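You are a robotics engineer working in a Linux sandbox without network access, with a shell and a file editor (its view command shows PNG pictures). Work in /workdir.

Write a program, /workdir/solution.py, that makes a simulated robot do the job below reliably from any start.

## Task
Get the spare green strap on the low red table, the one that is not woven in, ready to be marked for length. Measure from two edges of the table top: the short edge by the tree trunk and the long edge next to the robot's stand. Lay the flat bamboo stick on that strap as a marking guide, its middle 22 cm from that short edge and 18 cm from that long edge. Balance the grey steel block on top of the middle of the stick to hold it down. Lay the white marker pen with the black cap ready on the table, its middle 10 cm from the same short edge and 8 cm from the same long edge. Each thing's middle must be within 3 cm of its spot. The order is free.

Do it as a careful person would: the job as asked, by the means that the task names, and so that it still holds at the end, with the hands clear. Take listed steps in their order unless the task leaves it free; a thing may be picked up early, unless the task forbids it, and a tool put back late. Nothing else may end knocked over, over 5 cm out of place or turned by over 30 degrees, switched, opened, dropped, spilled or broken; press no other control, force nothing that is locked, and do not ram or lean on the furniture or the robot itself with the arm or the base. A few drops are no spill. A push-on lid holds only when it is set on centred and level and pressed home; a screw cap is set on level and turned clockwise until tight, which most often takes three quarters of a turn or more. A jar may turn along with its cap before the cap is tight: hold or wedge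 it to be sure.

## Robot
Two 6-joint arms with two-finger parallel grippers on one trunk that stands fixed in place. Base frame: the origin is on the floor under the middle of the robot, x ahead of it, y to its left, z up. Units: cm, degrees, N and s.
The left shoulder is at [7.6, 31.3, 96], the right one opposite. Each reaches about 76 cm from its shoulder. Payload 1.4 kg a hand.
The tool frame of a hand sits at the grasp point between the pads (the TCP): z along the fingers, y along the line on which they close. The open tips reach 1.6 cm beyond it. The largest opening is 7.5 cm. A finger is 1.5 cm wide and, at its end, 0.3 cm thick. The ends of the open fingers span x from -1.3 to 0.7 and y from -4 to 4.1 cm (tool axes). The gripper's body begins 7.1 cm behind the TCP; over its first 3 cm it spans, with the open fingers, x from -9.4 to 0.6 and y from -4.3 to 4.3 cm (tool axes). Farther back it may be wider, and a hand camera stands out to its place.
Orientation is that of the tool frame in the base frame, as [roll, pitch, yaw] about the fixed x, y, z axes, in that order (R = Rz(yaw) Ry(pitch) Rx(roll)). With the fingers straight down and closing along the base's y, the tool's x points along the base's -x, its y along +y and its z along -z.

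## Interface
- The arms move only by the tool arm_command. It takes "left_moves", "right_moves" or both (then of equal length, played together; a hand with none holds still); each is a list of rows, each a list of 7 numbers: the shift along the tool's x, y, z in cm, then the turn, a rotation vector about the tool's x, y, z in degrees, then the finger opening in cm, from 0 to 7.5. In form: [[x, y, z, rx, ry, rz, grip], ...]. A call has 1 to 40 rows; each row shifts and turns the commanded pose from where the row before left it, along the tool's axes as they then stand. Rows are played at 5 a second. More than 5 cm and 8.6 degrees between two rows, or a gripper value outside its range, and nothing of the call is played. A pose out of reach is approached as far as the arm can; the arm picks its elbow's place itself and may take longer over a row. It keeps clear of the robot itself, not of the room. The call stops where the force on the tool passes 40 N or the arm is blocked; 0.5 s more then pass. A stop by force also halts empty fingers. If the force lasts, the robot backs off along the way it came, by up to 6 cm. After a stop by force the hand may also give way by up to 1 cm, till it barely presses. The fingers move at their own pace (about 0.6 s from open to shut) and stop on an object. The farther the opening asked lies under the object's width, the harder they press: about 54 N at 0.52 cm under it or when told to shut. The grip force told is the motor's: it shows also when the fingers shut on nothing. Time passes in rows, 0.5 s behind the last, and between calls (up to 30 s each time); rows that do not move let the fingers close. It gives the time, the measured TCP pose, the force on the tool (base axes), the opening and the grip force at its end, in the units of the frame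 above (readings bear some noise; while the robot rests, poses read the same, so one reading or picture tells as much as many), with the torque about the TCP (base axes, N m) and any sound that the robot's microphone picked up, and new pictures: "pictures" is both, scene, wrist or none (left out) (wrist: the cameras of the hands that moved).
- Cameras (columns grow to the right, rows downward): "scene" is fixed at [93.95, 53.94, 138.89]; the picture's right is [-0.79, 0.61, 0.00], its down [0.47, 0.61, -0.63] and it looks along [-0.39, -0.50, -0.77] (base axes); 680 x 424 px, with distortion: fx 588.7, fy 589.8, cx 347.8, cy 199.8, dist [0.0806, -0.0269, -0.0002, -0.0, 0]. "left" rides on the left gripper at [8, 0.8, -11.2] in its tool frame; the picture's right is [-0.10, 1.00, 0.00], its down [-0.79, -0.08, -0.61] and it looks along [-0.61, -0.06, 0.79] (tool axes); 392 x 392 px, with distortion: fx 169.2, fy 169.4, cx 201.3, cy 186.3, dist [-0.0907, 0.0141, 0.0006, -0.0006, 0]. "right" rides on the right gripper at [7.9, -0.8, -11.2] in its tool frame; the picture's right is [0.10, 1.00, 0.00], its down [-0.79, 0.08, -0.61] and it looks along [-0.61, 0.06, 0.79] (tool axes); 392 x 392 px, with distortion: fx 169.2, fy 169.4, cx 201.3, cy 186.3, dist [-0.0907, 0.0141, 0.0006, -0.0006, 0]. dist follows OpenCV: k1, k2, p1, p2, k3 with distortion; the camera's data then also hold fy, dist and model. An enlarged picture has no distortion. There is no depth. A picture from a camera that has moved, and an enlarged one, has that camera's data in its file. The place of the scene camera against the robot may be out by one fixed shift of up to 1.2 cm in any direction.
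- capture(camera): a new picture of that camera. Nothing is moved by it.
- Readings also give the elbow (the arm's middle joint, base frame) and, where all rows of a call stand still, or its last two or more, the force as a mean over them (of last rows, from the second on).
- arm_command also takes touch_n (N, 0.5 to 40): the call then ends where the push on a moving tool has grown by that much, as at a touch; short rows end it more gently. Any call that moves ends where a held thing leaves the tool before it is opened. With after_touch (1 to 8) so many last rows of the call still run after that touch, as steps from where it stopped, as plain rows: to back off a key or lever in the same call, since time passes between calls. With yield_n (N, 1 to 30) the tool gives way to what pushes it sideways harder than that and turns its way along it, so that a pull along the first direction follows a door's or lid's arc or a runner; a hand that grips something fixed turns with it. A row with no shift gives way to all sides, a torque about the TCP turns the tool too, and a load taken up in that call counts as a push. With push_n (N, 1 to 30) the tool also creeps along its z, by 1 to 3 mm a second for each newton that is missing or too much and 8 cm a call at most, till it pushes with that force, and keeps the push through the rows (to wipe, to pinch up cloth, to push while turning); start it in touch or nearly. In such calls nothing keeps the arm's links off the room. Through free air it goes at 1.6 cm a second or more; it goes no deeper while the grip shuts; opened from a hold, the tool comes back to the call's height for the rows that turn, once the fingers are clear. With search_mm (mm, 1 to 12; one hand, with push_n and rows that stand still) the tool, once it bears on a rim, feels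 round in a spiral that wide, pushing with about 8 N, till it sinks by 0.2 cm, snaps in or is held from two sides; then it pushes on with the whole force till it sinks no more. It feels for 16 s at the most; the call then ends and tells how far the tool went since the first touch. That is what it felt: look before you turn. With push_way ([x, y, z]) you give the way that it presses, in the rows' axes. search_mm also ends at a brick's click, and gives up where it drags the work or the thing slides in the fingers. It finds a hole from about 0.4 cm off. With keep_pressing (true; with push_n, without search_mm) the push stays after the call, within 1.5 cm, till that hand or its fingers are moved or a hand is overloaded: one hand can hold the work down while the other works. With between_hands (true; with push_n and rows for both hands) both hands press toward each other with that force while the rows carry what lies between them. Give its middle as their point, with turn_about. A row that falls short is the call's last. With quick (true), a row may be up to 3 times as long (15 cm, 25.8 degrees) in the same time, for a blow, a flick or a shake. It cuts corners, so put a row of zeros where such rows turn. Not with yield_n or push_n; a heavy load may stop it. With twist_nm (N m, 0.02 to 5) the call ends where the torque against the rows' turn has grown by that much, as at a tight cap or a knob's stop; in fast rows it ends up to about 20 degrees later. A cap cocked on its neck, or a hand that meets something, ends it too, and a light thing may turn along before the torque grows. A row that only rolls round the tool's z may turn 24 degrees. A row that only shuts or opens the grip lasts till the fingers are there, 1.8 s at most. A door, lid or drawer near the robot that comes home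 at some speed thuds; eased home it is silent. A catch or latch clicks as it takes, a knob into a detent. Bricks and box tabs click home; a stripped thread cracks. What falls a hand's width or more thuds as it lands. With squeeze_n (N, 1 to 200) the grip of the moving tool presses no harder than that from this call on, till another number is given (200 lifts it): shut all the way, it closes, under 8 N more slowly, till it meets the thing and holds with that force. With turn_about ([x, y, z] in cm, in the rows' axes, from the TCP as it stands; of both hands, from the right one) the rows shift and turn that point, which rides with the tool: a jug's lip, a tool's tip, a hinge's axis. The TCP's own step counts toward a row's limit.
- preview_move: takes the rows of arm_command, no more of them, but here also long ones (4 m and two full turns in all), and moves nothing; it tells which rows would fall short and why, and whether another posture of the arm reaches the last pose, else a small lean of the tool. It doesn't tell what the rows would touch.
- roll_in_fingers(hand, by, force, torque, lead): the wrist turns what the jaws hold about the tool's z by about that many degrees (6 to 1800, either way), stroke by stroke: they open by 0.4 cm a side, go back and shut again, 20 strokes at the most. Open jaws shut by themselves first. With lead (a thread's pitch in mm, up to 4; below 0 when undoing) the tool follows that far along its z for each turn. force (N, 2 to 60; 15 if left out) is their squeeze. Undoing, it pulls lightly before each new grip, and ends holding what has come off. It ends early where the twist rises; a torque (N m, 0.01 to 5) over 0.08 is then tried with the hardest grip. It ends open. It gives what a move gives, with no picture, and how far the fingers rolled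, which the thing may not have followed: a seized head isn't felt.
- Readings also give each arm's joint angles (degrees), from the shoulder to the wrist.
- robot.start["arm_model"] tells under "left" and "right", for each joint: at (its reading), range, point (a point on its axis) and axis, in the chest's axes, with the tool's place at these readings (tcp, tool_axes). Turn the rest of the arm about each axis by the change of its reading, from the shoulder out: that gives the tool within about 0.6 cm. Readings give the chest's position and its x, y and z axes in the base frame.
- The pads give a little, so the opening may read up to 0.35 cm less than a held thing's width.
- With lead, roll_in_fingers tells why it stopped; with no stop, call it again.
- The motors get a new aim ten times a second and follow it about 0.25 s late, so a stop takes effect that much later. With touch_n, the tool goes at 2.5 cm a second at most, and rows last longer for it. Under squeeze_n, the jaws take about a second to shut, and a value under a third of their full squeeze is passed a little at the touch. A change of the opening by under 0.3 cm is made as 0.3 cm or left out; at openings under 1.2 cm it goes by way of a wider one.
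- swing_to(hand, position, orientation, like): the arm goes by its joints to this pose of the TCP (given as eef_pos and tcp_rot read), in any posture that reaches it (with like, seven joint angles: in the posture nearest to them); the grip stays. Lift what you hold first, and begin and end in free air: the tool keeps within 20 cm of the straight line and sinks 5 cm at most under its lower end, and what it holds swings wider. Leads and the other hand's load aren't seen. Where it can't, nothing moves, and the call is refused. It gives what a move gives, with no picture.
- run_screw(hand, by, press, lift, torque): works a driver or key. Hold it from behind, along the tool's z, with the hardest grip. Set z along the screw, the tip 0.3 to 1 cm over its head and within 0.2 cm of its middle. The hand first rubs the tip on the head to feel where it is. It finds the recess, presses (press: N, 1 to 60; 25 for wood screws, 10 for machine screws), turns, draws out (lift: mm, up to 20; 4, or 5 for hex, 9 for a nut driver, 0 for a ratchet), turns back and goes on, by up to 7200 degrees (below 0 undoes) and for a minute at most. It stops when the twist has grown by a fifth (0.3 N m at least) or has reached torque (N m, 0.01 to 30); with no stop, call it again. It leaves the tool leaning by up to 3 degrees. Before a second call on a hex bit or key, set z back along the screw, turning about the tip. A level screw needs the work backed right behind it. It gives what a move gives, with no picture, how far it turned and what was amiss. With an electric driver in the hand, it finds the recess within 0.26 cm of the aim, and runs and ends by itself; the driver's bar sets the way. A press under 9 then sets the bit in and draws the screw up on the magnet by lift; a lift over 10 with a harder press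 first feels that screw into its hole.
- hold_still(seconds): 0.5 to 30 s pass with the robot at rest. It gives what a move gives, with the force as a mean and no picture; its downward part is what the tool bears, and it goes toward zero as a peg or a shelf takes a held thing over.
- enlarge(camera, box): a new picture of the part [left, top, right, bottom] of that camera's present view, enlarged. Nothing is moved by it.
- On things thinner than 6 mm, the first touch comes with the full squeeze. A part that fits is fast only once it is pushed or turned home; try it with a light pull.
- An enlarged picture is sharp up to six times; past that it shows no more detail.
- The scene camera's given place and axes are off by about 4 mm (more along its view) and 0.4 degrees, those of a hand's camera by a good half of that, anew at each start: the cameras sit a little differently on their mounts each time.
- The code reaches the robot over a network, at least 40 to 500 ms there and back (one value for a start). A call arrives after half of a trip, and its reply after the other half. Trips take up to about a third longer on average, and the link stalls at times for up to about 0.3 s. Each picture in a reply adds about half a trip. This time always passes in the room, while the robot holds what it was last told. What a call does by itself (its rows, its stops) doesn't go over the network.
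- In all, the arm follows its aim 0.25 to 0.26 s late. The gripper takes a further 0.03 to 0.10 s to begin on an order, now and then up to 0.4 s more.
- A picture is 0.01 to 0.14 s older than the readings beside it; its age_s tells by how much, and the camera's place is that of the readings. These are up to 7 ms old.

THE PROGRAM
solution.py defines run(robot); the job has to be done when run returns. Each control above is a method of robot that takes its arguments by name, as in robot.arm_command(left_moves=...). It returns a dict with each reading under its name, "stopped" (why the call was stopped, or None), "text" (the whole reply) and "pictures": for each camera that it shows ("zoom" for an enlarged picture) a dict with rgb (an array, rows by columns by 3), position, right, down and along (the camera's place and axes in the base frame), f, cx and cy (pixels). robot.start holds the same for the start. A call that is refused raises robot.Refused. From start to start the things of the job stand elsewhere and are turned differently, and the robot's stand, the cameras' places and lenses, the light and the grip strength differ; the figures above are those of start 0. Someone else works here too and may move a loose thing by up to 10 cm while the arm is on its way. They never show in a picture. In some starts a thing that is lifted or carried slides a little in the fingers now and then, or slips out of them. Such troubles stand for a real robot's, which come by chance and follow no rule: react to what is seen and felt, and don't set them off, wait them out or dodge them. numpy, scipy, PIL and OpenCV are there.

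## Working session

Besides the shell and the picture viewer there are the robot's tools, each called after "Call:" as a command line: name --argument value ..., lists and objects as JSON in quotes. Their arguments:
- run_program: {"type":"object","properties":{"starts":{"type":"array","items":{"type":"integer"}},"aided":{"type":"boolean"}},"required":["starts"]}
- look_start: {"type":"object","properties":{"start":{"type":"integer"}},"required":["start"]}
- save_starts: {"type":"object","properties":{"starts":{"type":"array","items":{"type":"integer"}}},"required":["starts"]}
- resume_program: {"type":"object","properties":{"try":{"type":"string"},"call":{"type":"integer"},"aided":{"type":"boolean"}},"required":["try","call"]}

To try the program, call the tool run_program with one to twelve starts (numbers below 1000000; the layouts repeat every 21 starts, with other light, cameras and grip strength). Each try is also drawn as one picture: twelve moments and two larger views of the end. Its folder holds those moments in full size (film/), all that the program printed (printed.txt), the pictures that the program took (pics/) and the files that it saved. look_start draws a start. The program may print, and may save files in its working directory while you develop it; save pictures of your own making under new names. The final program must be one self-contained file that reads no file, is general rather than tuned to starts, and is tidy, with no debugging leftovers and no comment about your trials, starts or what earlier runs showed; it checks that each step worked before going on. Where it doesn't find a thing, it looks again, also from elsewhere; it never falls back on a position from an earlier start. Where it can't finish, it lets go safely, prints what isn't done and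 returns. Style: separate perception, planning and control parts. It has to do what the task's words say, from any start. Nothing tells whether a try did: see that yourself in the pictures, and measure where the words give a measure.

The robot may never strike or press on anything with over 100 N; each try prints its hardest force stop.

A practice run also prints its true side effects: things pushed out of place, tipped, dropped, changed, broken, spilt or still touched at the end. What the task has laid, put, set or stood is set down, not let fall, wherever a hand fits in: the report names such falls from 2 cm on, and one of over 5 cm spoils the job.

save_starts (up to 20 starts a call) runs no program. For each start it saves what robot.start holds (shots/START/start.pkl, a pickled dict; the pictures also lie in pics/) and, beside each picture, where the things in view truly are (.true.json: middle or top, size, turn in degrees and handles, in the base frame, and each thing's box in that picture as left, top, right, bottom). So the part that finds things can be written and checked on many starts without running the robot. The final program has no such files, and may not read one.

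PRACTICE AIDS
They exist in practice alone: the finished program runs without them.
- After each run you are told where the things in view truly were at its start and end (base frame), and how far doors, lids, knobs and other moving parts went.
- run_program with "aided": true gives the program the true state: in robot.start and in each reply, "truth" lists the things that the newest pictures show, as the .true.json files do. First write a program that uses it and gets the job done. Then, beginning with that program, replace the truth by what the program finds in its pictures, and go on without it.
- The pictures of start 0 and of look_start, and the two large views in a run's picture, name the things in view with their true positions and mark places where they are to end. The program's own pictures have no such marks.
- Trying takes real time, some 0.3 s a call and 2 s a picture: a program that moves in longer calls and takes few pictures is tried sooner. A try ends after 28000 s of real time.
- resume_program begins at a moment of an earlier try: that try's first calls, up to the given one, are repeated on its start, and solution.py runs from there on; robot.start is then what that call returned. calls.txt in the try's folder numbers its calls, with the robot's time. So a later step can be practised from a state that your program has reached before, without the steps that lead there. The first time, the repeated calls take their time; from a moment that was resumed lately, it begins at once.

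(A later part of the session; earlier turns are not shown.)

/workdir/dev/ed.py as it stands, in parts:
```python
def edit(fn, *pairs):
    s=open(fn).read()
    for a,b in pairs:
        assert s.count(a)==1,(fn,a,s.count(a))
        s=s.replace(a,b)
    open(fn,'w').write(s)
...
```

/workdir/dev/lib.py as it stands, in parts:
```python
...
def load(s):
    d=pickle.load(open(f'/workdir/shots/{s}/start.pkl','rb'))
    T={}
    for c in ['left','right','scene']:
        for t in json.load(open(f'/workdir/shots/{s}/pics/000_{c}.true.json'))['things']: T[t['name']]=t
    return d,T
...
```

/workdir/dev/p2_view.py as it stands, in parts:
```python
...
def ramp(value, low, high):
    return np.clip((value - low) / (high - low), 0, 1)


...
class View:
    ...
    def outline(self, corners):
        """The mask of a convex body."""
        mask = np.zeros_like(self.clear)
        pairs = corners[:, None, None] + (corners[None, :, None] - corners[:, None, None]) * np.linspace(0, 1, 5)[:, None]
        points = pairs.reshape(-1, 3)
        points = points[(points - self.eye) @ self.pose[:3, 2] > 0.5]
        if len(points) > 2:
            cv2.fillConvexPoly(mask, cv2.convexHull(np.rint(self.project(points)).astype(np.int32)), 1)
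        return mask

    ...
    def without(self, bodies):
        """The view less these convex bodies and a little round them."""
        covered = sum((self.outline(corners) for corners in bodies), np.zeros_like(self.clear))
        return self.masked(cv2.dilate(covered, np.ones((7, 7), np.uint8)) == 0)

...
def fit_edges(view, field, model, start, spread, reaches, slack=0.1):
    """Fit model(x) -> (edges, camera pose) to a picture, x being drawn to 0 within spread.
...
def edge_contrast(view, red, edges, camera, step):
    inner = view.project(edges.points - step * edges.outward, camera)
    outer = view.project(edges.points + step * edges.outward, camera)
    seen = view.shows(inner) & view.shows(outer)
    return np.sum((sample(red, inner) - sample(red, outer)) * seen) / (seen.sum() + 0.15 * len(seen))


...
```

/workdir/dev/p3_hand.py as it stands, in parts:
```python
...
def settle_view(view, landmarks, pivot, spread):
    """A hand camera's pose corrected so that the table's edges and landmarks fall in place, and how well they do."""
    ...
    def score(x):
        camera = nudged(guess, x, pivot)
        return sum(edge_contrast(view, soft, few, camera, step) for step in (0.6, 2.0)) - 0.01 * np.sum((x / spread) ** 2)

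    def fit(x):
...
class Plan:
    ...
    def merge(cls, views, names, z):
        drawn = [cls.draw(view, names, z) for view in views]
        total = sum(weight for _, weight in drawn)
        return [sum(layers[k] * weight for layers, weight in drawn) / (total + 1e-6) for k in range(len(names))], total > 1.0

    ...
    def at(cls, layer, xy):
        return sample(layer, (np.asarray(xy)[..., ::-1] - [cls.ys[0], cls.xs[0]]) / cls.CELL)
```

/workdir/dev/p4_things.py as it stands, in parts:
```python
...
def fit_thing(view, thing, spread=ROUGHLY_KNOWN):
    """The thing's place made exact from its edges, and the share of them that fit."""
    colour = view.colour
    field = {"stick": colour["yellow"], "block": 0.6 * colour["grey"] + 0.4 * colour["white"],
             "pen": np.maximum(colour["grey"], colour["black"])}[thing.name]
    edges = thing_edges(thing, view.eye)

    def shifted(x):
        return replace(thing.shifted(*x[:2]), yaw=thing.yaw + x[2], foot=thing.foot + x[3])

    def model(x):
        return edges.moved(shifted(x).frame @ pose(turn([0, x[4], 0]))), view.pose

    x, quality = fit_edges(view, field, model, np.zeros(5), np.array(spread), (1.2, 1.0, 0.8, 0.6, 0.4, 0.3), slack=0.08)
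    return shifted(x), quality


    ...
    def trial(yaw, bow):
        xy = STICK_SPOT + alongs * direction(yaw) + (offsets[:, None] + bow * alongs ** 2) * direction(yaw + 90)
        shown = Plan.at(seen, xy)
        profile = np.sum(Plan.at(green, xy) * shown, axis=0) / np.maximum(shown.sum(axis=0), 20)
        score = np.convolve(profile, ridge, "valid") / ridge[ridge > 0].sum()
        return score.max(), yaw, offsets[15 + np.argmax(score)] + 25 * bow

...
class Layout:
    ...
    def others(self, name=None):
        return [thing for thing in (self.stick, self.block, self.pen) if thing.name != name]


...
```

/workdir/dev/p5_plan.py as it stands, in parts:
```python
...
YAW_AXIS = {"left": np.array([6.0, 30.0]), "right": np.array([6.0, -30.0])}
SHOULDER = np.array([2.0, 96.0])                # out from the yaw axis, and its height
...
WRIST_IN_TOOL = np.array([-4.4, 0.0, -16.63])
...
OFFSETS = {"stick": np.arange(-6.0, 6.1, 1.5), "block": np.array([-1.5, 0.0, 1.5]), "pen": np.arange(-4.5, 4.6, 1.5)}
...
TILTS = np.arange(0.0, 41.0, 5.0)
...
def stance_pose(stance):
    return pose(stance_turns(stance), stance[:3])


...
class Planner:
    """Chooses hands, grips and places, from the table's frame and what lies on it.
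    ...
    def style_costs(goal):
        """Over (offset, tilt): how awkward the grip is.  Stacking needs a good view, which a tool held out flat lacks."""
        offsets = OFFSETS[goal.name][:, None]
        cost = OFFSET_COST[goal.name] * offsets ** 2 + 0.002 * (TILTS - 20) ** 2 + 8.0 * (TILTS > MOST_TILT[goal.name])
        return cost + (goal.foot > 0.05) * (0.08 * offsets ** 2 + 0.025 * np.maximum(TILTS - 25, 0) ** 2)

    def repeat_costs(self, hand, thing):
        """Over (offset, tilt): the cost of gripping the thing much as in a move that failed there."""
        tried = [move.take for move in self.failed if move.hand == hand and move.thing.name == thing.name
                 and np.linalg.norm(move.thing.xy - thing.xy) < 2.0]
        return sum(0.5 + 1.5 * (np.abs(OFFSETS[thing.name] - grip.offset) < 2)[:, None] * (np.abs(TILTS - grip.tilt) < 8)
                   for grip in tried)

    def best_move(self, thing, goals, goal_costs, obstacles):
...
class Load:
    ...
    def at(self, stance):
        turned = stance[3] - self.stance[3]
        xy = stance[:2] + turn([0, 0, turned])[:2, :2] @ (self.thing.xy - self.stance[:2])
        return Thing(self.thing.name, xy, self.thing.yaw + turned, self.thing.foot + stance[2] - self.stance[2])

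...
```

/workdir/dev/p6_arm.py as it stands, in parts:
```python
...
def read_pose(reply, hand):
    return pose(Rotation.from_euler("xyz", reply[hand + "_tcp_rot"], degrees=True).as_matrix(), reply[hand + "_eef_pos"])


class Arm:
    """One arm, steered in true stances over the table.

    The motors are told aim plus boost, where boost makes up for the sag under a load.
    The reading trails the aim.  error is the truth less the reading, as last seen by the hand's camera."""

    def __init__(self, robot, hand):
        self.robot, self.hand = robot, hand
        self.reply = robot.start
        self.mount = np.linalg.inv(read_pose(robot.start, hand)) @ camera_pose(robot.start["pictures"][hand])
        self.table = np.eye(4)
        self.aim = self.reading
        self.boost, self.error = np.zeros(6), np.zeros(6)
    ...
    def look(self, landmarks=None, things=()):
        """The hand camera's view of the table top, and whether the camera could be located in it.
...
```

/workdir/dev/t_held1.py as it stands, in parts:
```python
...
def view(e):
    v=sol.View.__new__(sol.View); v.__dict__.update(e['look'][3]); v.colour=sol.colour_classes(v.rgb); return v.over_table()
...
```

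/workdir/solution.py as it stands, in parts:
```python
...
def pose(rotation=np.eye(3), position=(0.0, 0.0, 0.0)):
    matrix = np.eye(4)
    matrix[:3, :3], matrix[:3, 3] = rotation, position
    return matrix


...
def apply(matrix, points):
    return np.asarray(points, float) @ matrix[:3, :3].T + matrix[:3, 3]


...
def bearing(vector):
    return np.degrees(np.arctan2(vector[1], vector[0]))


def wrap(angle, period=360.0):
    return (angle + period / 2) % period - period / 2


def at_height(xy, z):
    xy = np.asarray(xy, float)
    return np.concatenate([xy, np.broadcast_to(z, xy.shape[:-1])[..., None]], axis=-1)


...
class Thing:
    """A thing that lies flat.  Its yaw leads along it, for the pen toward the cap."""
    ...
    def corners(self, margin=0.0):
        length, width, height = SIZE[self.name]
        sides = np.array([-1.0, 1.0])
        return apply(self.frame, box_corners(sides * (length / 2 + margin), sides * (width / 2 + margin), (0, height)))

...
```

View /workdir/runs/027_start118/film.png

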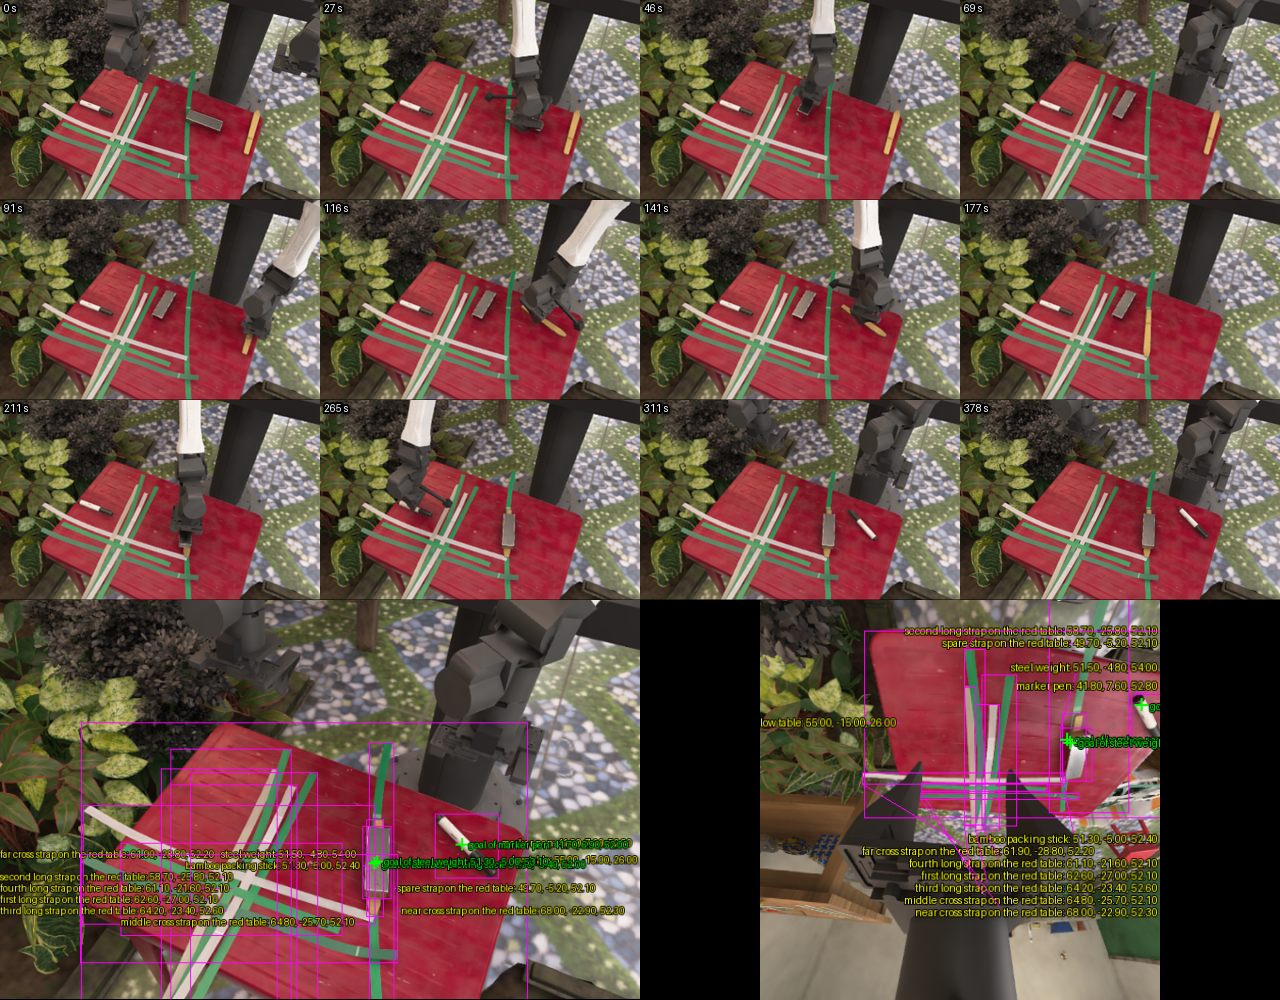

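```bash
cd /workdir/dev && awk 'length>120 {print FILENAME":"FNR": "length}' p[1-7]_*.py | tr '\n' ';'; echo; awk 'length>122 {print FILENAME":"FNR":"$0}' p[1-7]_*.py
```

```text
p2_view.py:25: 134;p2_view.py:77: 122;p3_hand.py:25: 122;p3_hand.py:52: 127;p3_hand.py:58: 125;p4_things.py:73: 121;p4_things.py:132: 126;p5_plan.py:49: 128;p5_plan.py:67: 123;p5_plan.py:122: 124;p5_plan.py:126: 123;p5_plan.py:146: 122;p5_plan.py:155: 121;p5_plan.py:164: 129;p5_plan.py:264: 123;p6_arm.py:18: 121;p6_arm.py:178: 125;p7_job.py:78: 124;p7_job.py:107: 125;
p2_view.py:25:            "white": grey * ramp(light, 0.45, 0.8), "black": ramp(r / table_level, 0.7, 0.45) * (1 - green) * ramp(redness, 0.4, 0.2)}
p3_hand.py:52:        return [cv2.remap(view.colour[name], pixels, None, cv2.INTER_LINEAR) for name in names], weight.astype(np.float32) ** 2
p3_hand.py:58:        return [sum(layers[k] * weight for layers, weight in drawn) / (total + 1e-6) for k in range(len(names))], total > 1.0
p4_things.py:132:    score, yaw, offset = max(trial(rough + more, bow) for more in np.arange(-5, 5.1, 0.5) for bow in np.arange(-5, 6) * 0.001)
p5_plan.py:49:    span = np.hypot(radius - WRIST_LINK * np.sin(pitch) - SHOULDER[0], wrist[..., 2] + WRIST_LINK * np.cos(pitch) - SHOULDER[1])
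p5_plan.py:67:    return bearing(apply(stance_pose(stance), WRIST_IN_TOOL) - apply(np.linalg.inv(table), at_height(YAW_AXIS[hand], 0.0)))
p5_plan.py:122:        foot, yaw = (np.array([getattr(place, key) for place in places]).reshape(-1, 1, 1, 1, 1) for key in ("foot", "yaw"))
p5_plan.py:126:        cost = 0.2 * np.maximum(4.5 - spare, 0) ** 2 + 3.0 * np.maximum(1.5 - spare, 0) ** 2 + 0.012 * stances[..., 5] ** 2
p5_plan.py:164:            cost = take + give + self.style_costs(goals[0]) + self.repeat_costs(hand, thing) + np.reshape(goal_costs, (-1, 1, 1))
p5_plan.py:264:    return [Thing(thing.name, thing.xy + share * (goal.xy - thing.xy), thing.yaw + share * wrap(goal.yaw - thing.yaw, 180))
p6_arm.py:178:        camera, quality = settle_view(view.without([thing.corners(0.2) for thing in things]), landmarks, tool[:3, 3], spread)
p7_job.py:78:        planner = Planner(self.table, self.layout.straps, {hand: arm.error for hand, arm in self.arms.items()}, self.failed)
p7_job.py:107:        things = self.layout.others(self.load.thing.name) + [self.load.at(arm.stance)] if self.load else self.layout.others()
```

```bash
cd /workdir/dev && python3 - <<'E'
from ed import *
edit('p2_view.py',('''"white": grey * ramp(light, 0.45, 0.8), "black": ramp''','''"white": grey * ramp(light, 0.45, 0.8),
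            "black": ramp'''),
('''        pairs = corners[:, None, None] + (corners[None, :, None] - corners[:, None, None]) * np.linspace(0, 1, 5)[:, None]
        points = pairs.reshape(-1, 3)
''','''        starts, ends = corners[:, None, None], corners[None, :, None]
        points = (starts + (ends - starts) * np.linspace(0, 1, 5)[:, None]).reshape(-1, 3)
'''))
edit('p3_hand.py',
('''        return sum(edge_contrast(view, soft, few, camera, step) for step in (0.6, 2.0)) - 0.01 * np.sum((x / spread) ** 2)
''','''        contrast = sum(edge_contrast(view, soft, few, camera, step) for step in (0.6, 2.0))
        return contrast - 0.01 * np.sum((x / spread) ** 2)
'''),
('''        return [cv2.remap(view.colour[name], pixels, None, cv2.INTER_LINEAR) for name in names], weight.astype(np.float32) ** 2
''','''        layers = [cv2.remap(view.colour[name], pixels, None, cv2.INTER_LINEAR) for name in names]
        return layers, weight.astype(np.float32) ** 2
'''),
('''        drawn = [cls.draw''','''        """The named colour classes at level z as all the views show them, and the cells that are seen."""
        drawn = [cls.draw'''),
('''        return [sum(layers[k] * weight for layers, weight in drawn) / (total + 1e-6) for k in range(len(names))], total > 1.0
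''','''        merged = [sum(layers[k] * weight for layers, weight in drawn) / (total + 1e-6) for k in range(len(names))]
        return merged, total > 1.0
'''),
('''np.asarray(xy)[..., ::-1] - [cls.ys[0], cls.xs[0]]) / cls.CELL)
''','''np.asarray(xy)[..., ::-1] - [cls.ys[0], cls.xs[0]]) / cls.CELL)

'''))
edit('p4_things.py',
('''max(trial(rough + more, bow) for more in np.arange(-5, 5.1, 0.5) for bow in np.arange(-5, 6) * 0.001)''',
'''max(trial(rough + more, bow)
                             for more in np.arange(-5, 5.1, 0.5) for bow in np.arange(-5, 6) * 0.001)'''),
('''    x, quality = fit_edges(view, field, model, np.zeros(5), np.array(spread), (1.2, 1.0, 0.8, 0.6, 0.4, 0.3), slack=0.08)
''','''    x, quality = fit_edges(view, field, model, np.zeros(5), spread, (1.2, 1.0, 0.8, 0.6, 0.4, 0.3), slack=0.08)
'''))
edit('p5_plan.py',
('''- SHOULDER[0], wrist[..., 2]''','''- SHOULDER[0],
                    wrist[..., 2]'''),
('''    return bearing(apply(stance_pose(stance), WRIST_IN_TOOL) - apply(np.linalg.inv(table), at_height(YAW_AXIS[hand], 0.0)))
''','''    shoulder = apply(np.linalg.inv(table), at_height(YAW_AXIS[hand], 0.0))
    return bearing(apply(stance_pose(stance), WRIST_IN_TOOL) - shoulder)
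'''),
('''        foot, yaw = (np.array([getattr(place, key) for place in places]).reshape(-1, 1, 1, 1, 1) for key in ("foot", "yaw"))
''','''        foot, yaw = np.array([(place.foot, place.yaw) for place in places]).T.reshape(2, -1, 1, 1, 1, 1)
'''),
('''        cost = 0.2 * np.maximum(4.5 - spare, 0) ** 2 + 3.0 * np.maximum(1.5 - spare, 0) ** 2 + 0.012 * stances[..., 5] ** 2
        cost = np.where(spare > -0.9, cost, np.inf)
''','''        cost = 0.2 * np.maximum(4.5 - spare, 0) ** 2 + 3.0 * np.maximum(1.5 - spare, 0) ** 2
        cost = np.where(spare > -0.9, cost + 0.012 * stances[..., 5] ** 2, np.inf)
'''),
('''        return sum(0.5 + 1.5 * (np.abs(OFFSETS[thing.name] - grip.offset) < 2)[:, None] * (np.abs(TILTS - grip.tilt) < 8)
                   for grip in tried)
''','''        offsets = OFFSETS[thing.name][:, None]
        return sum(0.5 + 1.5 * (np.abs(offsets - grip.offset) < 2) * (np.abs(TILTS - grip.tilt) < 8) for grip in tried)
'''),
('''        tried = [move.take for move in self.failed if move.hand == hand and move.thing.name == thing.name
''','''        tried = [move.take for move in self.failed if move.hand == hand and move.thing.name == thing.name
'''),
('''            cost = take + give + self.style_costs(goals[0]) + self.repeat_costs(hand, thing) + np.reshape(goal_costs, (-1, 1, 1))
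''','''            cost = (take + give + self.style_costs(goals[0]) + self.repeat_costs(hand, thing)
                    + np.reshape(goal_costs, (-1, 1, 1)))
'''),
('''    return [Thing(thing.name, thing.xy + share * (goal.xy - thing.xy), thing.yaw + share * wrap(goal.yaw - thing.yaw, 180))
            for share in (0.25, 0.5, 0.75, 1.0)]
''','''    shift, turned = goal.xy - thing.xy, wrap(goal.yaw - thing.yaw, 180)
    return [Thing(thing.name, thing.xy + share * shift, thing.yaw + share * turned) for share in (0.25, 0.5, 0.75, 1.0)]
'''),
('''Stacking needs a good view, which a tool held out flat lacks."""''','''Stacking needs a good view, so a steep tool."""'''))
edit('p6_arm.py',
('error is the truth less the reading, as last seen by the hand\'s camera.','error is the true stance less the reading, as the hand\'s camera last saw it.'),
('''        camera, quality = settle_view(view.without([thing.corners(0.2) for thing in things]), landmarks, tool[:3, 3], spread)
''','''        bare = view.without([thing.corners(0.2) for thing in things])
        camera, quality = settle_view(bare, landmarks, tool[:3, 3], spread)
'''),
('''    return pose(Rotation.from_euler("xyz", reply[hand + "_tcp_rot"], degrees=True).as_matrix(), reply[hand + "_eef_pos"])
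''','''    rotation = Rotation.from_euler("xyz", reply[hand + "_tcp_rot"], degrees=True)
    return pose(rotation.as_matrix(), reply[hand + "_eef_pos"])
'''))
edit('p7_job.py',
('''        planner = Planner(self.table, self.layout.straps, {hand: arm.error for hand, arm in self.arms.items()}, self.failed)
''','''        errors = {hand: arm.error for hand, arm in self.arms.items()}
        planner = Planner(self.table, self.layout.straps, errors, self.failed)
'''),
('''        things = self.layout.others(self.load.thing.name) + [self.load.at(arm.stance)] if self.load else self.layout.others()
        return arm.look(self.layout.landmarks, things)
''','''        held = [self.load.at(arm.stance)] if self.load else []
        return arm.look(self.layout.landmarks, self.layout.others(*(thing.name for thing in held)) + held)
'''))
edit('p7_job.py',
('''        held = [self.load.at(arm.stance)] if self.load else []
        return arm.look(self.layout.landmarks, self.layout.others(*(thing.name for thing in held)) + held)
''','''        if self.load is None:
            return arm.look(self.layout.landmarks, self.layout.others())
        return arm.look(self.layout.landmarks, [*self.layout.others(self.load.thing.name), self.load.at(arm.stance)])
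'''))
E
python3 t_plan.py 0 0 0.5 | sed 's/ [0-9]*$//' > /tmp/plan_old.txt; ./build.sh final; python3 t_plan.py 0 0 0.5 | sed 's/ [0-9]*$//' > /tmp/plan_new.txt; diff /tmp/plan_old.txt /tmp/plan_new.txt && echo same; ALL=1 python3 t_first.py 0 0 118,100,108; awk 'length>120 {print FNR": "length}' ../solution.py; grep -n -B3 -A1 "^# How each thing" ../solution.py; md5sum ../solution.py
```

```text
same
016_start100 16 [0.9  0.77] [0.36 0.28 0.23] ['b0.94', 0.99, 's0.86', 1.0, 0.0, 'p0.59', 0.98] 
017_start108 3 [0.91 0.91] [0.63 0.6  0.56] ['b0.94', 0.95, 's0.72', 1.0, 0.0, 'p0.89', 0.92] 
019_start118 13 [0.85 0.91] [0.27 0.63 0.42] ['b0.96', 1.0, 's0.92', 1.0, 0.0, 'p0.82', 0.96] 
027_start118 13 [0.91 0.91] [0.33 0.43 0.39] ['b0.95', 1.0, 's0.92', 0.99, 0.0, 'p0.81', 0.91] 
4 bad 0 mean err [0.4  0.48 0.4 ] q [0.77 0.83 0.91]
444-        return sample(layer, (np.asarray(xy)[..., ::-1] - [cls.ys[0], cls.xs[0]]) / cls.CELL)
445-
446-
447:# How each thing looks from above: (colour class, from, to along its length).
448-LOOKS = {"stick": [("yellow", -9.0, 9.0)], "block": [("grey", -6.0, 6.0)],
2e80d8876d3495e2bf33404902e8c0ca  ../solution.py
```

Call:
run_program --starts '[210,211,212,213,214,215,216,217,218,219,220]'

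```text
start 210: the program ran to its end; ended at 302 s after 148 calls; force stops 0; side effects: none; picture: runs/028_start210/film.png
truly, at the start (base frame, cm): bamboo packing stick middle [64.2, 15.8, 52.3], turned -180.0 degrees; red table top top [55.0, -10.0, 52.0], turned 88.0 degrees; steel weight middle [47.6, 6.3, 53.2], turned 90.0 degrees; marker pen middle [37.4, -30.3, 52.9], turned 90.0 degrees; spare strap on the red table middle [49.5, -0.3, 52.1], its own corners [[36.2, -5.7, 52.0], [60.9, 2.6, 52.0], [73.4, 9.6, 52.3], [24.5, -6.7, 52.4]], 100% lying open; second long strap on the red table middle [58.7, -20.8, 52.1], its own corners [[34.4, -25.6, 52.0], [83.4, -19.1, 52.3], [78.7, -17.9, 52.1], [50.7, -20.5, 52.1]], 100% lying open; low table middle [55.0, -10.0, 26.0], turned 88.0 degrees; fourth long strap on the red table middle [61.1, -16.6, 52.1], its own corners [[37.5, -18.4, 52.1], [84.8, -16.4, 51.9], [84.8, -14.9, 51.9], [37.4, -16.9, 52.1]], 100% lying open; far cross strap on the red table middle [61.8, -23.8, 52.2], its own corners [[63.4, -36.5, 52.0], [62.4, -13.7, 52.2], [59.2, 3.0, 52.2], [60.7, -50.6, 52.7]], 100% lying open; first long strap on the red table middle [62.6, -22.0, 52.1], its own corners [[39.7, -25.3, 52.0], [85.7, -20.3, 51.5], [85.6, -18.8, 51.5], [39.5, -23.8, 52.0]], 100% lying open; third long strap on the red table middle [64.2, -18.4, 52.6], its own corners [[42.4, -20.6, 52.7], [86.2, -18.8, 52.8], [76.5, -17.0, 52.8], [49.3, -18.3, 52.7]], 100% lying open; middle cross strap on the red table middle [64.8, -20.7, 52.1], its own corners [[65.9, -40.3, 52.1], [64.8, -1.1, 52.3], [63.4, -1.1, 52.3], [64.4, -40.3, 52.1]], 100% lying open; near cross strap on the red table middle [68.0, -17.9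, 52.3], its own corners [[70.5, -36.7, 52.1], [67.1, 1.7, 52.2], [64.2, 8.2, 54.1], [69.1, -44.5, 52.9]], 100% lying open
truly, at the end (base frame, cm): bamboo packing stick middle [51.4, -0.4, 52.4], turned -162.0 degrees; red table top top [55.0, -10.0, 52.0], turned 88.0 degrees; steel weight middle [51.8, -0.1, 54.0], turned 17.0 degrees; marker pen middle [41.7, 11.8, 52.9], turned -122.0 degrees; spare strap on the red table middle [49.6, -0.2, 52.1], its own corners [[36.3, -5.6, 52.0], [61.1, 2.6, 52.0], [73.6, 9.5, 52.3], [24.6, -6.5, 52.4]], 100% lying open; second long strap on the red table middle [58.7, -20.8, 52.1], its own corners [[34.4, -25.6, 52.1], [83.4, -19.1, 52.3], [78.7, -17.9, 52.1], [50.7, -20.5, 52.1]], 100% lying open; far cross strap on the red table middle [61.9, -23.8, 52.2], its own corners [[63.4, -36.5, 52.0], [62.4, -13.7, 52.2], [59.4, 3.0, 52.1], [60.7, -50.6, 52.7]], 100% lying open; fourth long strap on the red table middle [61.1, -16.6, 52.1], its own corners [[37.5, -18.4, 52.1], [84.8, -16.4, 51.9], [84.8, -14.9, 51.9], [37.5, -16.9, 52.1]], 100% lying open; first long strap on the red table middle [62.6, -22.0, 52.1], its own corners [[39.7, -25.3, 52.0], [85.7, -20.3, 51.5], [85.6, -18.8, 51.5], [39.5, -23.8, 52.0]], 100% lying open; low table middle [55.0, -10.0, 26.0], turned 88.0 degrees; third long strap on the red table middle [64.2, -18.4, 52.6], its own corners [[42.4, -20.6, 52.7], [86.2, -18.8, 52.8], [76.5, -17.0, 52.8], [49.3, -18.3, 52.7]], 100% lying open; middle cross strap on the red table middle [64.8, -20.7, 52.1], its own corners [[65.9, -40.3, 52.1], [64.8, -1.1, 52.3], [63.4, -1.1, 52.3], [64.4, -40.3, 52.1]], 100% lying open; near cross strap on the red table middle [68.0, -17.9, 52.3], its own corners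 [[70.5, -36.7, 52.1], [67.1, 1.7, 52.2], [64.2, 8.2, 54.1], [69.1, -44.5, 52.9]], 100% lying open
Done: the stick lies on the spare strap, the block is balanced on it and the pen lies ready.

start 211: the program ran to its end; ended at 309 s after 170 calls; force stops 0; side effects: none; picture: runs/028_start211/film.png
truly, at the start (base frame, cm): bamboo packing stick middle [65.9, 11.4, 52.3], turned 180.0 degrees; red table top top [55.0, -15.0, 52.0], turned 88.0 degrees; steel weight middle [50.0, 0.8, 53.3], turned 90.0 degrees; marker pen middle [37.0, -33.9, 52.9], turned 90.0 degrees; second long strap on the red table middle [58.7, -25.8, 52.1], its own corners [[34.4, -30.6, 52.0], [83.4, -24.1, 52.3], [78.7, -22.9, 52.1], [50.7, -25.5, 52.1]], 100% lying open; fourth long strap on the red table middle [61.1, -21.6, 52.1], its own corners [[37.5, -23.4, 52.1], [84.8, -21.4, 51.9], [84.8, -19.9, 51.9], [37.4, -21.9, 52.1]], 100% lying open; far cross strap on the red table middle [61.8, -28.8, 52.2], its own corners [[63.4, -41.5, 52.0], [62.4, -18.7, 52.2], [59.2, -2.0, 52.2], [60.7, -55.6, 52.7]], 100% lying open; first long strap on the red table middle [62.6, -27.0, 52.1], its own corners [[39.7, -30.3, 52.0], [85.7, -25.3, 51.5], [85.6, -23.8, 51.5], [39.5, -28.8, 52.0]], 100% lying open; third long strap on the red table middle [64.2, -23.4, 52.6], its own corners [[42.4, -25.6, 52.7], [86.2, -23.8, 52.8], [76.5, -22.0, 52.8], [49.3, -23.3, 52.7]], 100% lying open; low table middle [55.0, -15.0, 26.0], turned 88.0 degrees; middle cross strap on the red table middle [64.8, -25.7, 52.1], its own corners [[65.9, -45.3, 52.1], [64.8, -6.1, 52.3], [63.4, -6.1, 52.3], [64.4, -45.3, 52.1]], 100% lying open; spare strap on the red table middle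 [49.5, -5.3, 52.1], its own corners [[36.2, -10.7, 52.0], [60.9, -2.4, 52.1], [73.4, 4.6, 52.3], [24.5, -11.7, 52.4]], 100% lying open; near cross strap on the red table middle [68.0, -22.9, 52.3], its own corners [[70.5, -41.7, 52.1], [67.1, -3.3, 52.2], [64.2, 3.2, 54.1], [69.1, -49.5, 52.9]], 100% lying open
truly, at the end (base frame, cm): bamboo packing stick middle [51.4, -5.1, 52.4], turned -160.0 degrees; red table top top [55.0, -15.0, 52.0], turned 88.0 degrees; steel weight middle [51.7, -4.9, 54.0], turned 20.0 degrees; marker pen middle [41.9, 7.1, 52.9], turned -122.0 degrees; spare strap on the red table middle [49.5, -5.2, 52.1], its own corners [[36.3, -10.7, 52.0], [61.0, -2.4, 52.0], [73.5, 4.6, 52.3], [24.5, -11.6, 52.4]], 100% lying open; second long strap on the red table middle [58.7, -25.8, 52.1], its own corners [[34.4, -30.6, 52.1], [83.4, -24.1, 52.3], [78.7, -22.9, 52.1], [50.7, -25.5, 52.1]], 100% lying open; far cross strap on the red table middle [61.8, -28.8, 52.2], its own corners [[63.4, -41.5, 52.0], [62.4, -18.7, 52.2], [59.2, -2.0, 52.1], [60.7, -55.6, 52.7]], 100% lying open; fourth long strap on the red table middle [61.1, -21.6, 52.1], its own corners [[37.5, -23.4, 52.1], [84.8, -21.4, 51.9], [84.8, -19.9, 51.9], [37.4, -21.9, 52.1]], 100% lying open; first long strap on the red table middle [62.6, -27.0, 52.1], its own corners [[39.7, -30.3, 52.0], [85.7, -25.3, 51.5], [85.6, -23.8, 51.5], [39.5, -28.8, 52.0]], 100% lying open; third long strap on the red table middle [64.2, -23.4, 52.6], its own corners [[42.4, -25.6, 52.7], [86.2, -23.8, 52.8], [76.5, -22.0, 52.8], [49.3, -23.3, 52.6]], 100% lying open; low table middle [55.0, -15.0, 26.0], turned 88.0 degrees; middle cross strap on the red table middle [64.8, -25.7, 52.1],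 its own corners [[65.9, -45.3, 52.1], [64.8, -6.1, 52.3], [63.4, -6.1, 52.3], [64.4, -45.3, 52.1]], 100% lying open; near cross strap on the red table middle [68.0, -22.9, 52.3], its own corners [[70.5, -41.7, 52.1], [67.1, -3.3, 52.2], [64.2, 3.2, 54.1], [69.1, -49.5, 52.9]], 100% lying open
Done: the stick lies on the spare strap, the block is balanced on it and the pen lies ready.

start 212: the program ran to its end; ended at 249 s after 139 calls; force stops 0; side effects: none; picture: runs/028_start212/film.png
truly, at the start (base frame, cm): bamboo packing stick middle [53.2, 9.2, 52.3], turned -180.0 degrees; red table top top [55.0, -15.0, 52.0], turned 88.0 degrees; steel weight middle [39.6, 11.3, 53.2], turned 90.0 degrees; marker pen middle [42.4, -32.9, 53.0], turned 90.0 degrees; spare strap on the red table middle [49.5, -5.3, 52.1], its own corners [[36.2, -10.7, 52.0], [60.9, -2.4, 52.0], [73.4, 4.6, 52.3], [24.5, -11.7, 52.4]], 100% lying open; low table middle [55.0, -15.0, 26.0], turned 88.0 degrees; second long strap on the red table middle [58.7, -25.8, 52.1], its own corners [[34.4, -30.6, 52.2], [83.4, -24.1, 52.3], [78.7, -22.9, 52.1], [50.7, -25.5, 52.1]], 100% lying open; fourth long strap on the red table middle [61.1, -21.5, 52.1], its own corners [[37.5, -23.4, 52.1], [84.8, -21.3, 51.9], [84.8, -19.8, 51.9], [37.5, -21.9, 52.1]], 100% lying open; third long strap on the red table middle [64.2, -23.3, 52.6], its own corners [[42.4, -25.6, 52.7], [86.2, -23.8, 52.8], [76.5, -22.0, 52.8], [49.3, -23.3, 52.6]], 100% lying open; first long strap on the red table middle [62.6, -26.9, 52.1], its own corners [[39.7, -30.3, 52.0], [85.7, -25.3, 51.5], [85.6, -23.8, 51.5], [39.6, -28.8, 52.0]], 100% lying open; far cross strap on the red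 table middle [61.8, -28.8, 52.2], its own corners [[63.4, -41.5, 52.0], [62.4, -18.7, 52.2], [59.2, -2.0, 52.2], [60.7, -55.5, 52.7]], 100% lying open; middle cross strap on the red table middle [64.8, -25.7, 52.1], its own corners [[65.9, -45.3, 52.1], [64.9, -6.0, 52.3], [63.4, -6.1, 52.3], [64.4, -45.3, 52.1]], 100% lying open; near cross strap on the red table middle [68.0, -22.9, 52.3], its own corners [[70.5, -41.6, 52.1], [67.1, -3.3, 52.2], [64.2, 3.2, 54.1], [69.1, -49.4, 52.9]], 100% lying open
truly, at the end (base frame, cm): bamboo packing stick middle [52.5, -4.9, 52.4], turned -161.0 degrees; red table top top [55.0, -15.0, 52.0], turned 88.0 degrees; steel weight middle [53.0, -4.5, 54.0], turned 18.0 degrees; marker pen middle [42.0, 7.0, 52.8], turned 59.0 degrees; spare strap on the red table middle [49.6, -5.2, 52.1], its own corners [[36.3, -10.5, 52.0], [61.1, -2.4, 52.0], [73.6, 4.6, 52.3], [24.6, -11.4, 52.4]], 100% lying open; second long strap on the red table middle [58.7, -25.8, 52.1], its own corners [[34.4, -30.6, 52.1], [83.4, -24.1, 52.3], [78.7, -22.9, 52.1], [50.7, -25.5, 52.1]], 100% lying open; far cross strap on the red table middle [61.9, -28.8, 52.2], its own corners [[63.4, -41.5, 52.0], [62.4, -18.7, 52.2], [59.4, -2.0, 52.1], [60.7, -55.5, 52.7]], 100% lying open; fourth long strap on the red table middle [61.1, -21.5, 52.1], its own corners [[37.5, -23.4, 52.1], [84.8, -21.3, 51.9], [84.8, -19.8, 51.9], [37.5, -21.9, 52.1]], 100% lying open; first long strap on the red table middle [62.6, -26.9, 52.1], its own corners [[39.7, -30.3, 52.0], [85.7, -25.3, 51.5], [85.6, -23.8, 51.5], [39.6, -28.8, 52.0]], 100% lying open; third long strap on the red table middle [64.2, -23.3, 52.6], its own corners [[42.4, -25.5, 52.7], [86.2, -23.8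, 52.8], [76.5, -22.0, 52.8], [49.3, -23.3, 52.7]], 100% lying open; low table middle [55.0, -15.0, 26.0], turned 88.0 degrees; middle cross strap on the red table middle [64.8, -25.7, 52.1], its own corners [[65.9, -45.3, 52.1], [64.9, -6.0, 52.3], [63.4, -6.1, 52.3], [64.4, -45.3, 52.1]], 100% lying open; near cross strap on the red table middle [68.0, -22.9, 52.3], its own corners [[70.5, -41.6, 52.1], [67.1, -3.3, 52.2], [64.2, 3.2, 54.1], [69.1, -49.4, 52.9]], 100% lying open
Done: the stick lies on the spare strap, the block is balanced on it and the pen lies ready.

start 213: the program ran to its end; ended at 274 s after 139 calls; force stops 0; side effects: none; picture: runs/028_start213/film.png
truly, at the start (base frame, cm): bamboo packing stick middle [49.3, 4.1, 52.3], turned 180.0 degrees; red table top top [60.0, -20.0, 52.0], turned 88.0 degrees; steel weight middle [45.9, -10.6, 53.3], turned 90.0 degrees; marker pen middle [40.5, -31.1, 52.9], turned 90.0 degrees; second long strap on the red table middle [63.7, -30.8, 52.1], its own corners [[39.4, -35.6, 52.0], [88.4, -29.1, 52.3], [83.7, -27.9, 52.1], [55.7, -30.5, 52.1]], 100% lying open; spare strap on the red table middle [54.5, -10.3, 52.1], its own corners [[41.2, -15.7, 52.1], [65.9, -7.4, 52.1], [78.4, -0.4, 52.3], [29.5, -16.7, 52.5]], 100% lying open; low table middle [60.0, -20.0, 26.0], turned 88.0 degrees; fourth long strap on the red table middle [66.1, -26.6, 52.1], its own corners [[42.5, -28.4, 52.1], [89.8, -26.4, 51.9], [89.8, -24.9, 51.9], [42.4, -26.9, 52.1]], 100% lying open; far cross strap on the red table middle [66.8, -33.8, 52.2], its own corners [[68.4, -46.5, 52.0], [67.4, -23.7, 52.2], [64.2, -7.0, 52.2], [65.7, -60.6, 52.7]], 100% lying open; first long strap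 on the red table middle [67.6, -32.0, 52.1], its own corners [[44.7, -35.3, 52.0], [90.7, -30.3, 51.5], [90.6, -28.8, 51.5], [44.5, -33.8, 52.0]], 100% lying open; third long strap on the red table middle [69.2, -28.4, 52.6], its own corners [[47.4, -30.6, 52.7], [91.2, -28.8, 52.8], [81.5, -27.0, 52.8], [54.3, -28.3, 52.7]], 100% lying open; middle cross strap on the red table middle [69.8, -30.7, 52.1], its own corners [[70.9, -50.3, 52.1], [69.8, -11.1, 52.3], [68.4, -11.1, 52.3], [69.4, -50.3, 52.1]], 100% lying open; near cross strap on the red table middle [73.0, -27.9, 52.3], its own corners [[75.5, -46.7, 52.1], [72.1, -8.3, 52.2], [69.2, -1.8, 54.1], [74.1, -54.5, 52.9]], 100% lying open
truly, at the end (base frame, cm): bamboo packing stick middle [56.1, -10.5, 52.4], turned -162.0 degrees; red table top top [60.0, -20.0, 52.0], turned 88.0 degrees; steel weight middle [56.4, -10.3, 54.0], turned 19.0 degrees; marker pen middle [47.7, 2.6, 52.9], turned 58.0 degrees; spare strap on the red table middle [54.6, -10.3, 52.1], its own corners [[41.3, -15.7, 52.0], [66.0, -7.5, 52.0], [78.5, -0.5, 52.3], [29.5, -16.7, 52.4]], 100% lying open; second long strap on the red table middle [63.7, -30.8, 52.1], its own corners [[39.4, -35.6, 52.1], [88.4, -29.1, 52.3], [83.7, -27.9, 52.1], [55.7, -30.5, 52.1]], 100% lying open; far cross strap on the red table middle [66.8, -33.8, 52.2], its own corners [[68.4, -46.5, 52.0], [67.4, -23.7, 52.2], [64.2, -7.0, 52.1], [65.7, -60.6, 52.7]], 100% lying open; fourth long strap on the red table middle [66.1, -26.6, 52.1], its own corners [[42.5, -28.4, 52.1], [89.8, -26.4, 51.9], [89.8, -24.9, 51.9], [42.5, -26.9, 52.1]], 100% lying open; first long strap on the red table middle [67.6, -32.0, 52.1], its own corners [[44.7, -35.3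, 52.0], [90.7, -30.3, 51.5], [90.6, -28.8, 51.5], [44.5, -33.8, 52.0]], 100% lying open; low table middle [60.0, -20.0, 26.0], turned 88.0 degrees; third long strap on the red table middle [69.2, -28.4, 52.6], its own corners [[47.4, -30.6, 52.7], [91.2, -28.8, 52.8], [81.5, -27.0, 52.8], [54.3, -28.3, 52.6]], 100% lying open; middle cross strap on the red table middle [69.8, -30.7, 52.1], its own corners [[70.9, -50.3, 52.1], [69.9, -11.0, 52.3], [68.4, -11.1, 52.3], [69.4, -50.3, 52.1]], 100% lying open; near cross strap on the red table middle [73.0, -27.9, 52.3], its own corners [[75.5, -46.7, 52.1], [72.1, -8.3, 52.2], [69.3, -1.8, 54.1], [74.1, -54.5, 52.9]], 100% lying open
Done: the stick lies on the spare strap, the block is balanced on it and the pen lies ready.

start 214: the program ran to its end; ended at 291 s after 143 calls; force stops 0; side effects: none; picture: runs/028_start214/film.png
truly, at the start (base frame, cm): bamboo packing stick middle [52.9, 12.8, 52.3], turned -180.0 degrees; red table top top [60.0, -15.0, 52.0], turned 88.0 degrees; steel weight middle [42.0, 0.4, 53.2], turned 90.0 degrees; marker pen middle [45.2, -38.7, 52.9], turned 90.0 degrees; spare strap on the red table middle [54.5, -5.3, 52.1], its own corners [[41.2, -10.7, 52.0], [65.9, -2.4, 52.0], [78.4, 4.6, 52.3], [29.5, -11.7, 52.4]], 100% lying open; low table middle [60.0, -15.0, 26.0], turned 88.0 degrees; second long strap on the red table middle [63.7, -25.8, 52.1], its own corners [[39.4, -30.6, 52.1], [88.4, -24.1, 52.3], [83.7, -22.9, 52.1], [55.7, -25.5, 52.1]], 100% lying open; fourth long strap on the red table middle [66.1, -21.5, 52.1], its own corners [[42.5, -23.4, 52.1], [89.8, -21.3, 51.9], [89.8, -19.8, 51.9], [42.5, -21.9, 52.1]], 100% lying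 open; third long strap on the red table middle [69.2, -23.3, 52.6], its own corners [[47.4, -25.6, 52.7], [91.2, -23.8, 52.8], [81.5, -22.0, 52.8], [54.3, -23.3, 52.7]], 100% lying open; first long strap on the red table middle [67.6, -26.9, 52.1], its own corners [[44.7, -30.3, 52.0], [90.7, -25.3, 51.5], [90.6, -23.8, 51.5], [44.6, -28.8, 52.0]], 100% lying open; far cross strap on the red table middle [66.8, -28.8, 52.2], its own corners [[68.4, -41.5, 52.0], [67.4, -18.7, 52.2], [64.2, -2.0, 52.2], [65.7, -55.5, 52.7]], 100% lying open; middle cross strap on the red table middle [69.8, -25.7, 52.1], its own corners [[70.9, -45.3, 52.1], [69.9, -6.0, 52.3], [68.4, -6.1, 52.3], [69.4, -45.3, 52.1]], 100% lying open; near cross strap on the red table middle [73.0, -22.9, 52.3], its own corners [[75.5, -41.6, 52.1], [72.1, -3.3, 52.2], [69.2, 3.2, 54.1], [74.1, -49.4, 52.9]], 100% lying open
truly, at the end (base frame, cm): bamboo packing stick middle [55.5, -5.5, 52.4], turned 18.0 degrees; red table top top [60.0, -15.0, 52.0], turned 88.0 degrees; steel weight middle [55.7, -5.3, 54.0], turned 18.0 degrees; marker pen middle [47.0, 6.9, 52.9], turned -121.0 degrees; spare strap on the red table middle [54.5, -5.3, 52.1], its own corners [[41.3, -10.7, 52.0], [65.9, -2.4, 52.0], [78.5, 4.6, 52.3], [29.5, -11.7, 52.4]], 100% lying open; second long strap on the red table middle [63.7, -25.8, 52.1], its own corners [[39.4, -30.6, 52.1], [88.4, -24.1, 52.3], [83.7, -22.9, 52.1], [55.7, -25.5, 52.1]], 100% lying open; far cross strap on the red table middle [66.8, -28.8, 52.2], its own corners [[68.4, -41.5, 52.0], [67.4, -18.7, 52.2], [64.2, -2.0, 52.2], [65.7, -55.6, 52.7]], 100% lying open; fourth long strap on the red table middle [66.1, -21.5, 52.1], its own corners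 [[42.5, -23.4, 52.1], [89.8, -21.3, 51.9], [89.8, -19.8, 51.9], [42.5, -21.9, 52.1]], 100% lying open; first long strap on the red table middle [67.6, -26.9, 52.1], its own corners [[44.7, -30.3, 52.0], [90.7, -25.3, 51.5], [90.6, -23.8, 51.5], [44.6, -28.8, 52.0]], 100% lying open; low table middle [60.0, -15.0, 26.0], turned 88.0 degrees; third long strap on the red table middle [69.2, -23.3, 52.6], its own corners [[47.4, -25.6, 52.7], [91.2, -23.8, 52.8], [81.5, -22.0, 52.8], [54.3, -23.3, 52.7]], 100% lying open; middle cross strap on the red table middle [69.8, -25.7, 52.1], its own corners [[70.9, -45.3, 52.1], [69.9, -6.0, 52.3], [68.4, -6.1, 52.3], [69.4, -45.3, 52.1]], 100% lying open; near cross strap on the red table middle [73.0, -22.9, 52.3], its own corners [[75.5, -41.6, 52.1], [72.1, -3.3, 52.2], [69.3, 3.2, 54.1], [74.1, -49.4, 52.9]], 100% lying open
Done: the stick lies on the spare strap, the block is balanced on it and the pen lies ready.

start 215: the program ran to its end; ended at 258 s after 148 calls; force stops 0; side effects: none; picture: runs/028_start215/film.png
truly, at the start (base frame, cm): bamboo packing stick middle [65.5, 13.8, 52.3], turned 180.0 degrees; red table top top [55.0, -10.0, 52.0], turned 88.0 degrees; steel weight middle [44.7, 1.1, 53.3], turned 90.0 degrees; marker pen middle [52.6, -32.4, 52.9], turned 90.0 degrees; spare strap on the red table middle [49.5, -0.3, 52.1], its own corners [[36.2, -5.7, 52.0], [60.9, 2.6, 52.1], [73.4, 9.6, 52.3], [24.5, -6.7, 52.4]], 100% lying open; second long strap on the red table middle [58.7, -20.8, 52.1], its own corners [[34.4, -25.6, 52.1], [83.4, -19.1, 52.3], [78.7, -17.9, 52.1], [50.7, -20.5, 52.1]], 100% lying open; low table middle [55.0, -10.0, 26.0], turned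 88.0 degrees; fourth long strap on the red table middle [61.1, -16.6, 52.1], its own corners [[37.5, -18.4, 52.1], [84.8, -16.4, 51.9], [84.8, -14.9, 51.9], [37.4, -16.9, 52.1]], 100% lying open; far cross strap on the red table middle [61.8, -23.8, 52.2], its own corners [[63.4, -36.5, 52.0], [62.4, -13.7, 52.2], [59.2, 3.0, 52.2], [60.7, -50.6, 52.7]], 100% lying open; first long strap on the red table middle [62.6, -22.0, 52.1], its own corners [[39.7, -25.3, 52.0], [85.7, -20.3, 51.5], [85.6, -18.8, 51.5], [39.5, -23.8, 52.0]], 100% lying open; third long strap on the red table middle [64.2, -18.4, 52.6], its own corners [[42.4, -20.6, 52.7], [86.2, -18.8, 52.8], [76.5, -17.0, 52.8], [49.3, -18.3, 52.7]], 100% lying open; middle cross strap on the red table middle [64.8, -20.7, 52.1], its own corners [[65.9, -40.3, 52.1], [64.8, -1.1, 52.3], [63.4, -1.1, 52.3], [64.4, -40.3, 52.1]], 100% lying open; near cross strap on the red table middle [68.0, -17.9, 52.3], its own corners [[70.5, -36.7, 52.1], [67.1, 1.7, 52.2], [64.2, 8.2, 54.1], [69.1, -44.5, 52.9]], 100% lying open
truly, at the end (base frame, cm): bamboo packing stick middle [50.7, -0.5, 52.4], turned -162.0 degrees; red table top top [55.0, -10.0, 52.0], turned 88.0 degrees; steel weight middle [51.0, -0.1, 54.0], turned 19.0 degrees; marker pen middle [42.0, 12.4, 52.9], turned -121.0 degrees; spare strap on the red table middle [49.6, -0.2, 52.1], its own corners [[36.3, -5.6, 52.0], [61.0, 2.6, 52.0], [73.6, 9.6, 52.3], [24.6, -6.5, 52.4]], 100% lying open; second long strap on the red table middle [58.7, -20.8, 52.1], its own corners [[34.4, -25.6, 52.1], [83.4, -19.1, 52.3], [78.7, -17.9, 52.1], [50.7, -20.5, 52.1]], 100% lying open; far cross strap on the red table middle [61.8, -23.8, 52.2], its own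 corners [[63.4, -36.5, 52.0], [62.4, -13.7, 52.2], [59.2, 3.0, 52.1], [60.7, -50.6, 52.7]], 100% lying open; fourth long strap on the red table middle [61.1, -16.6, 52.1], its own corners [[37.5, -18.4, 52.1], [84.8, -16.4, 51.9], [84.8, -14.9, 51.9], [37.4, -16.9, 52.1]], 100% lying open; first long strap on the red table middle [62.6, -22.0, 52.1], its own corners [[39.7, -25.3, 52.0], [85.7, -20.3, 51.5], [85.6, -18.8, 51.5], [39.5, -23.8, 52.0]], 100% lying open; third long strap on the red table middle [64.2, -18.4, 52.6], its own corners [[42.4, -20.6, 52.7], [86.2, -18.8, 52.8], [76.5, -17.0, 52.8], [49.3, -18.3, 52.7]], 100% lying open; low table middle [55.0, -10.0, 26.0], turned 88.0 degrees; middle cross strap on the red table middle [64.8, -20.7, 52.1], its own corners [[65.9, -40.3, 52.1], [64.8, -1.1, 52.3], [63.4, -1.1, 52.3], [64.4, -40.3, 52.1]], 100% lying open; near cross strap on the red table middle [68.0, -17.9, 52.3], its own corners [[70.5, -36.7, 52.1], [67.1, 1.7, 52.2], [64.2, 8.2, 54.1], [69.1, -44.5, 52.9]], 100% lying open
Done: the stick lies on the spare strap, the block is balanced on it and the pen lies ready.

start 216: the program ran to its end; ended at 291 s after 146 calls; force stops 0; side effects: none; picture: runs/028_start216/film.png
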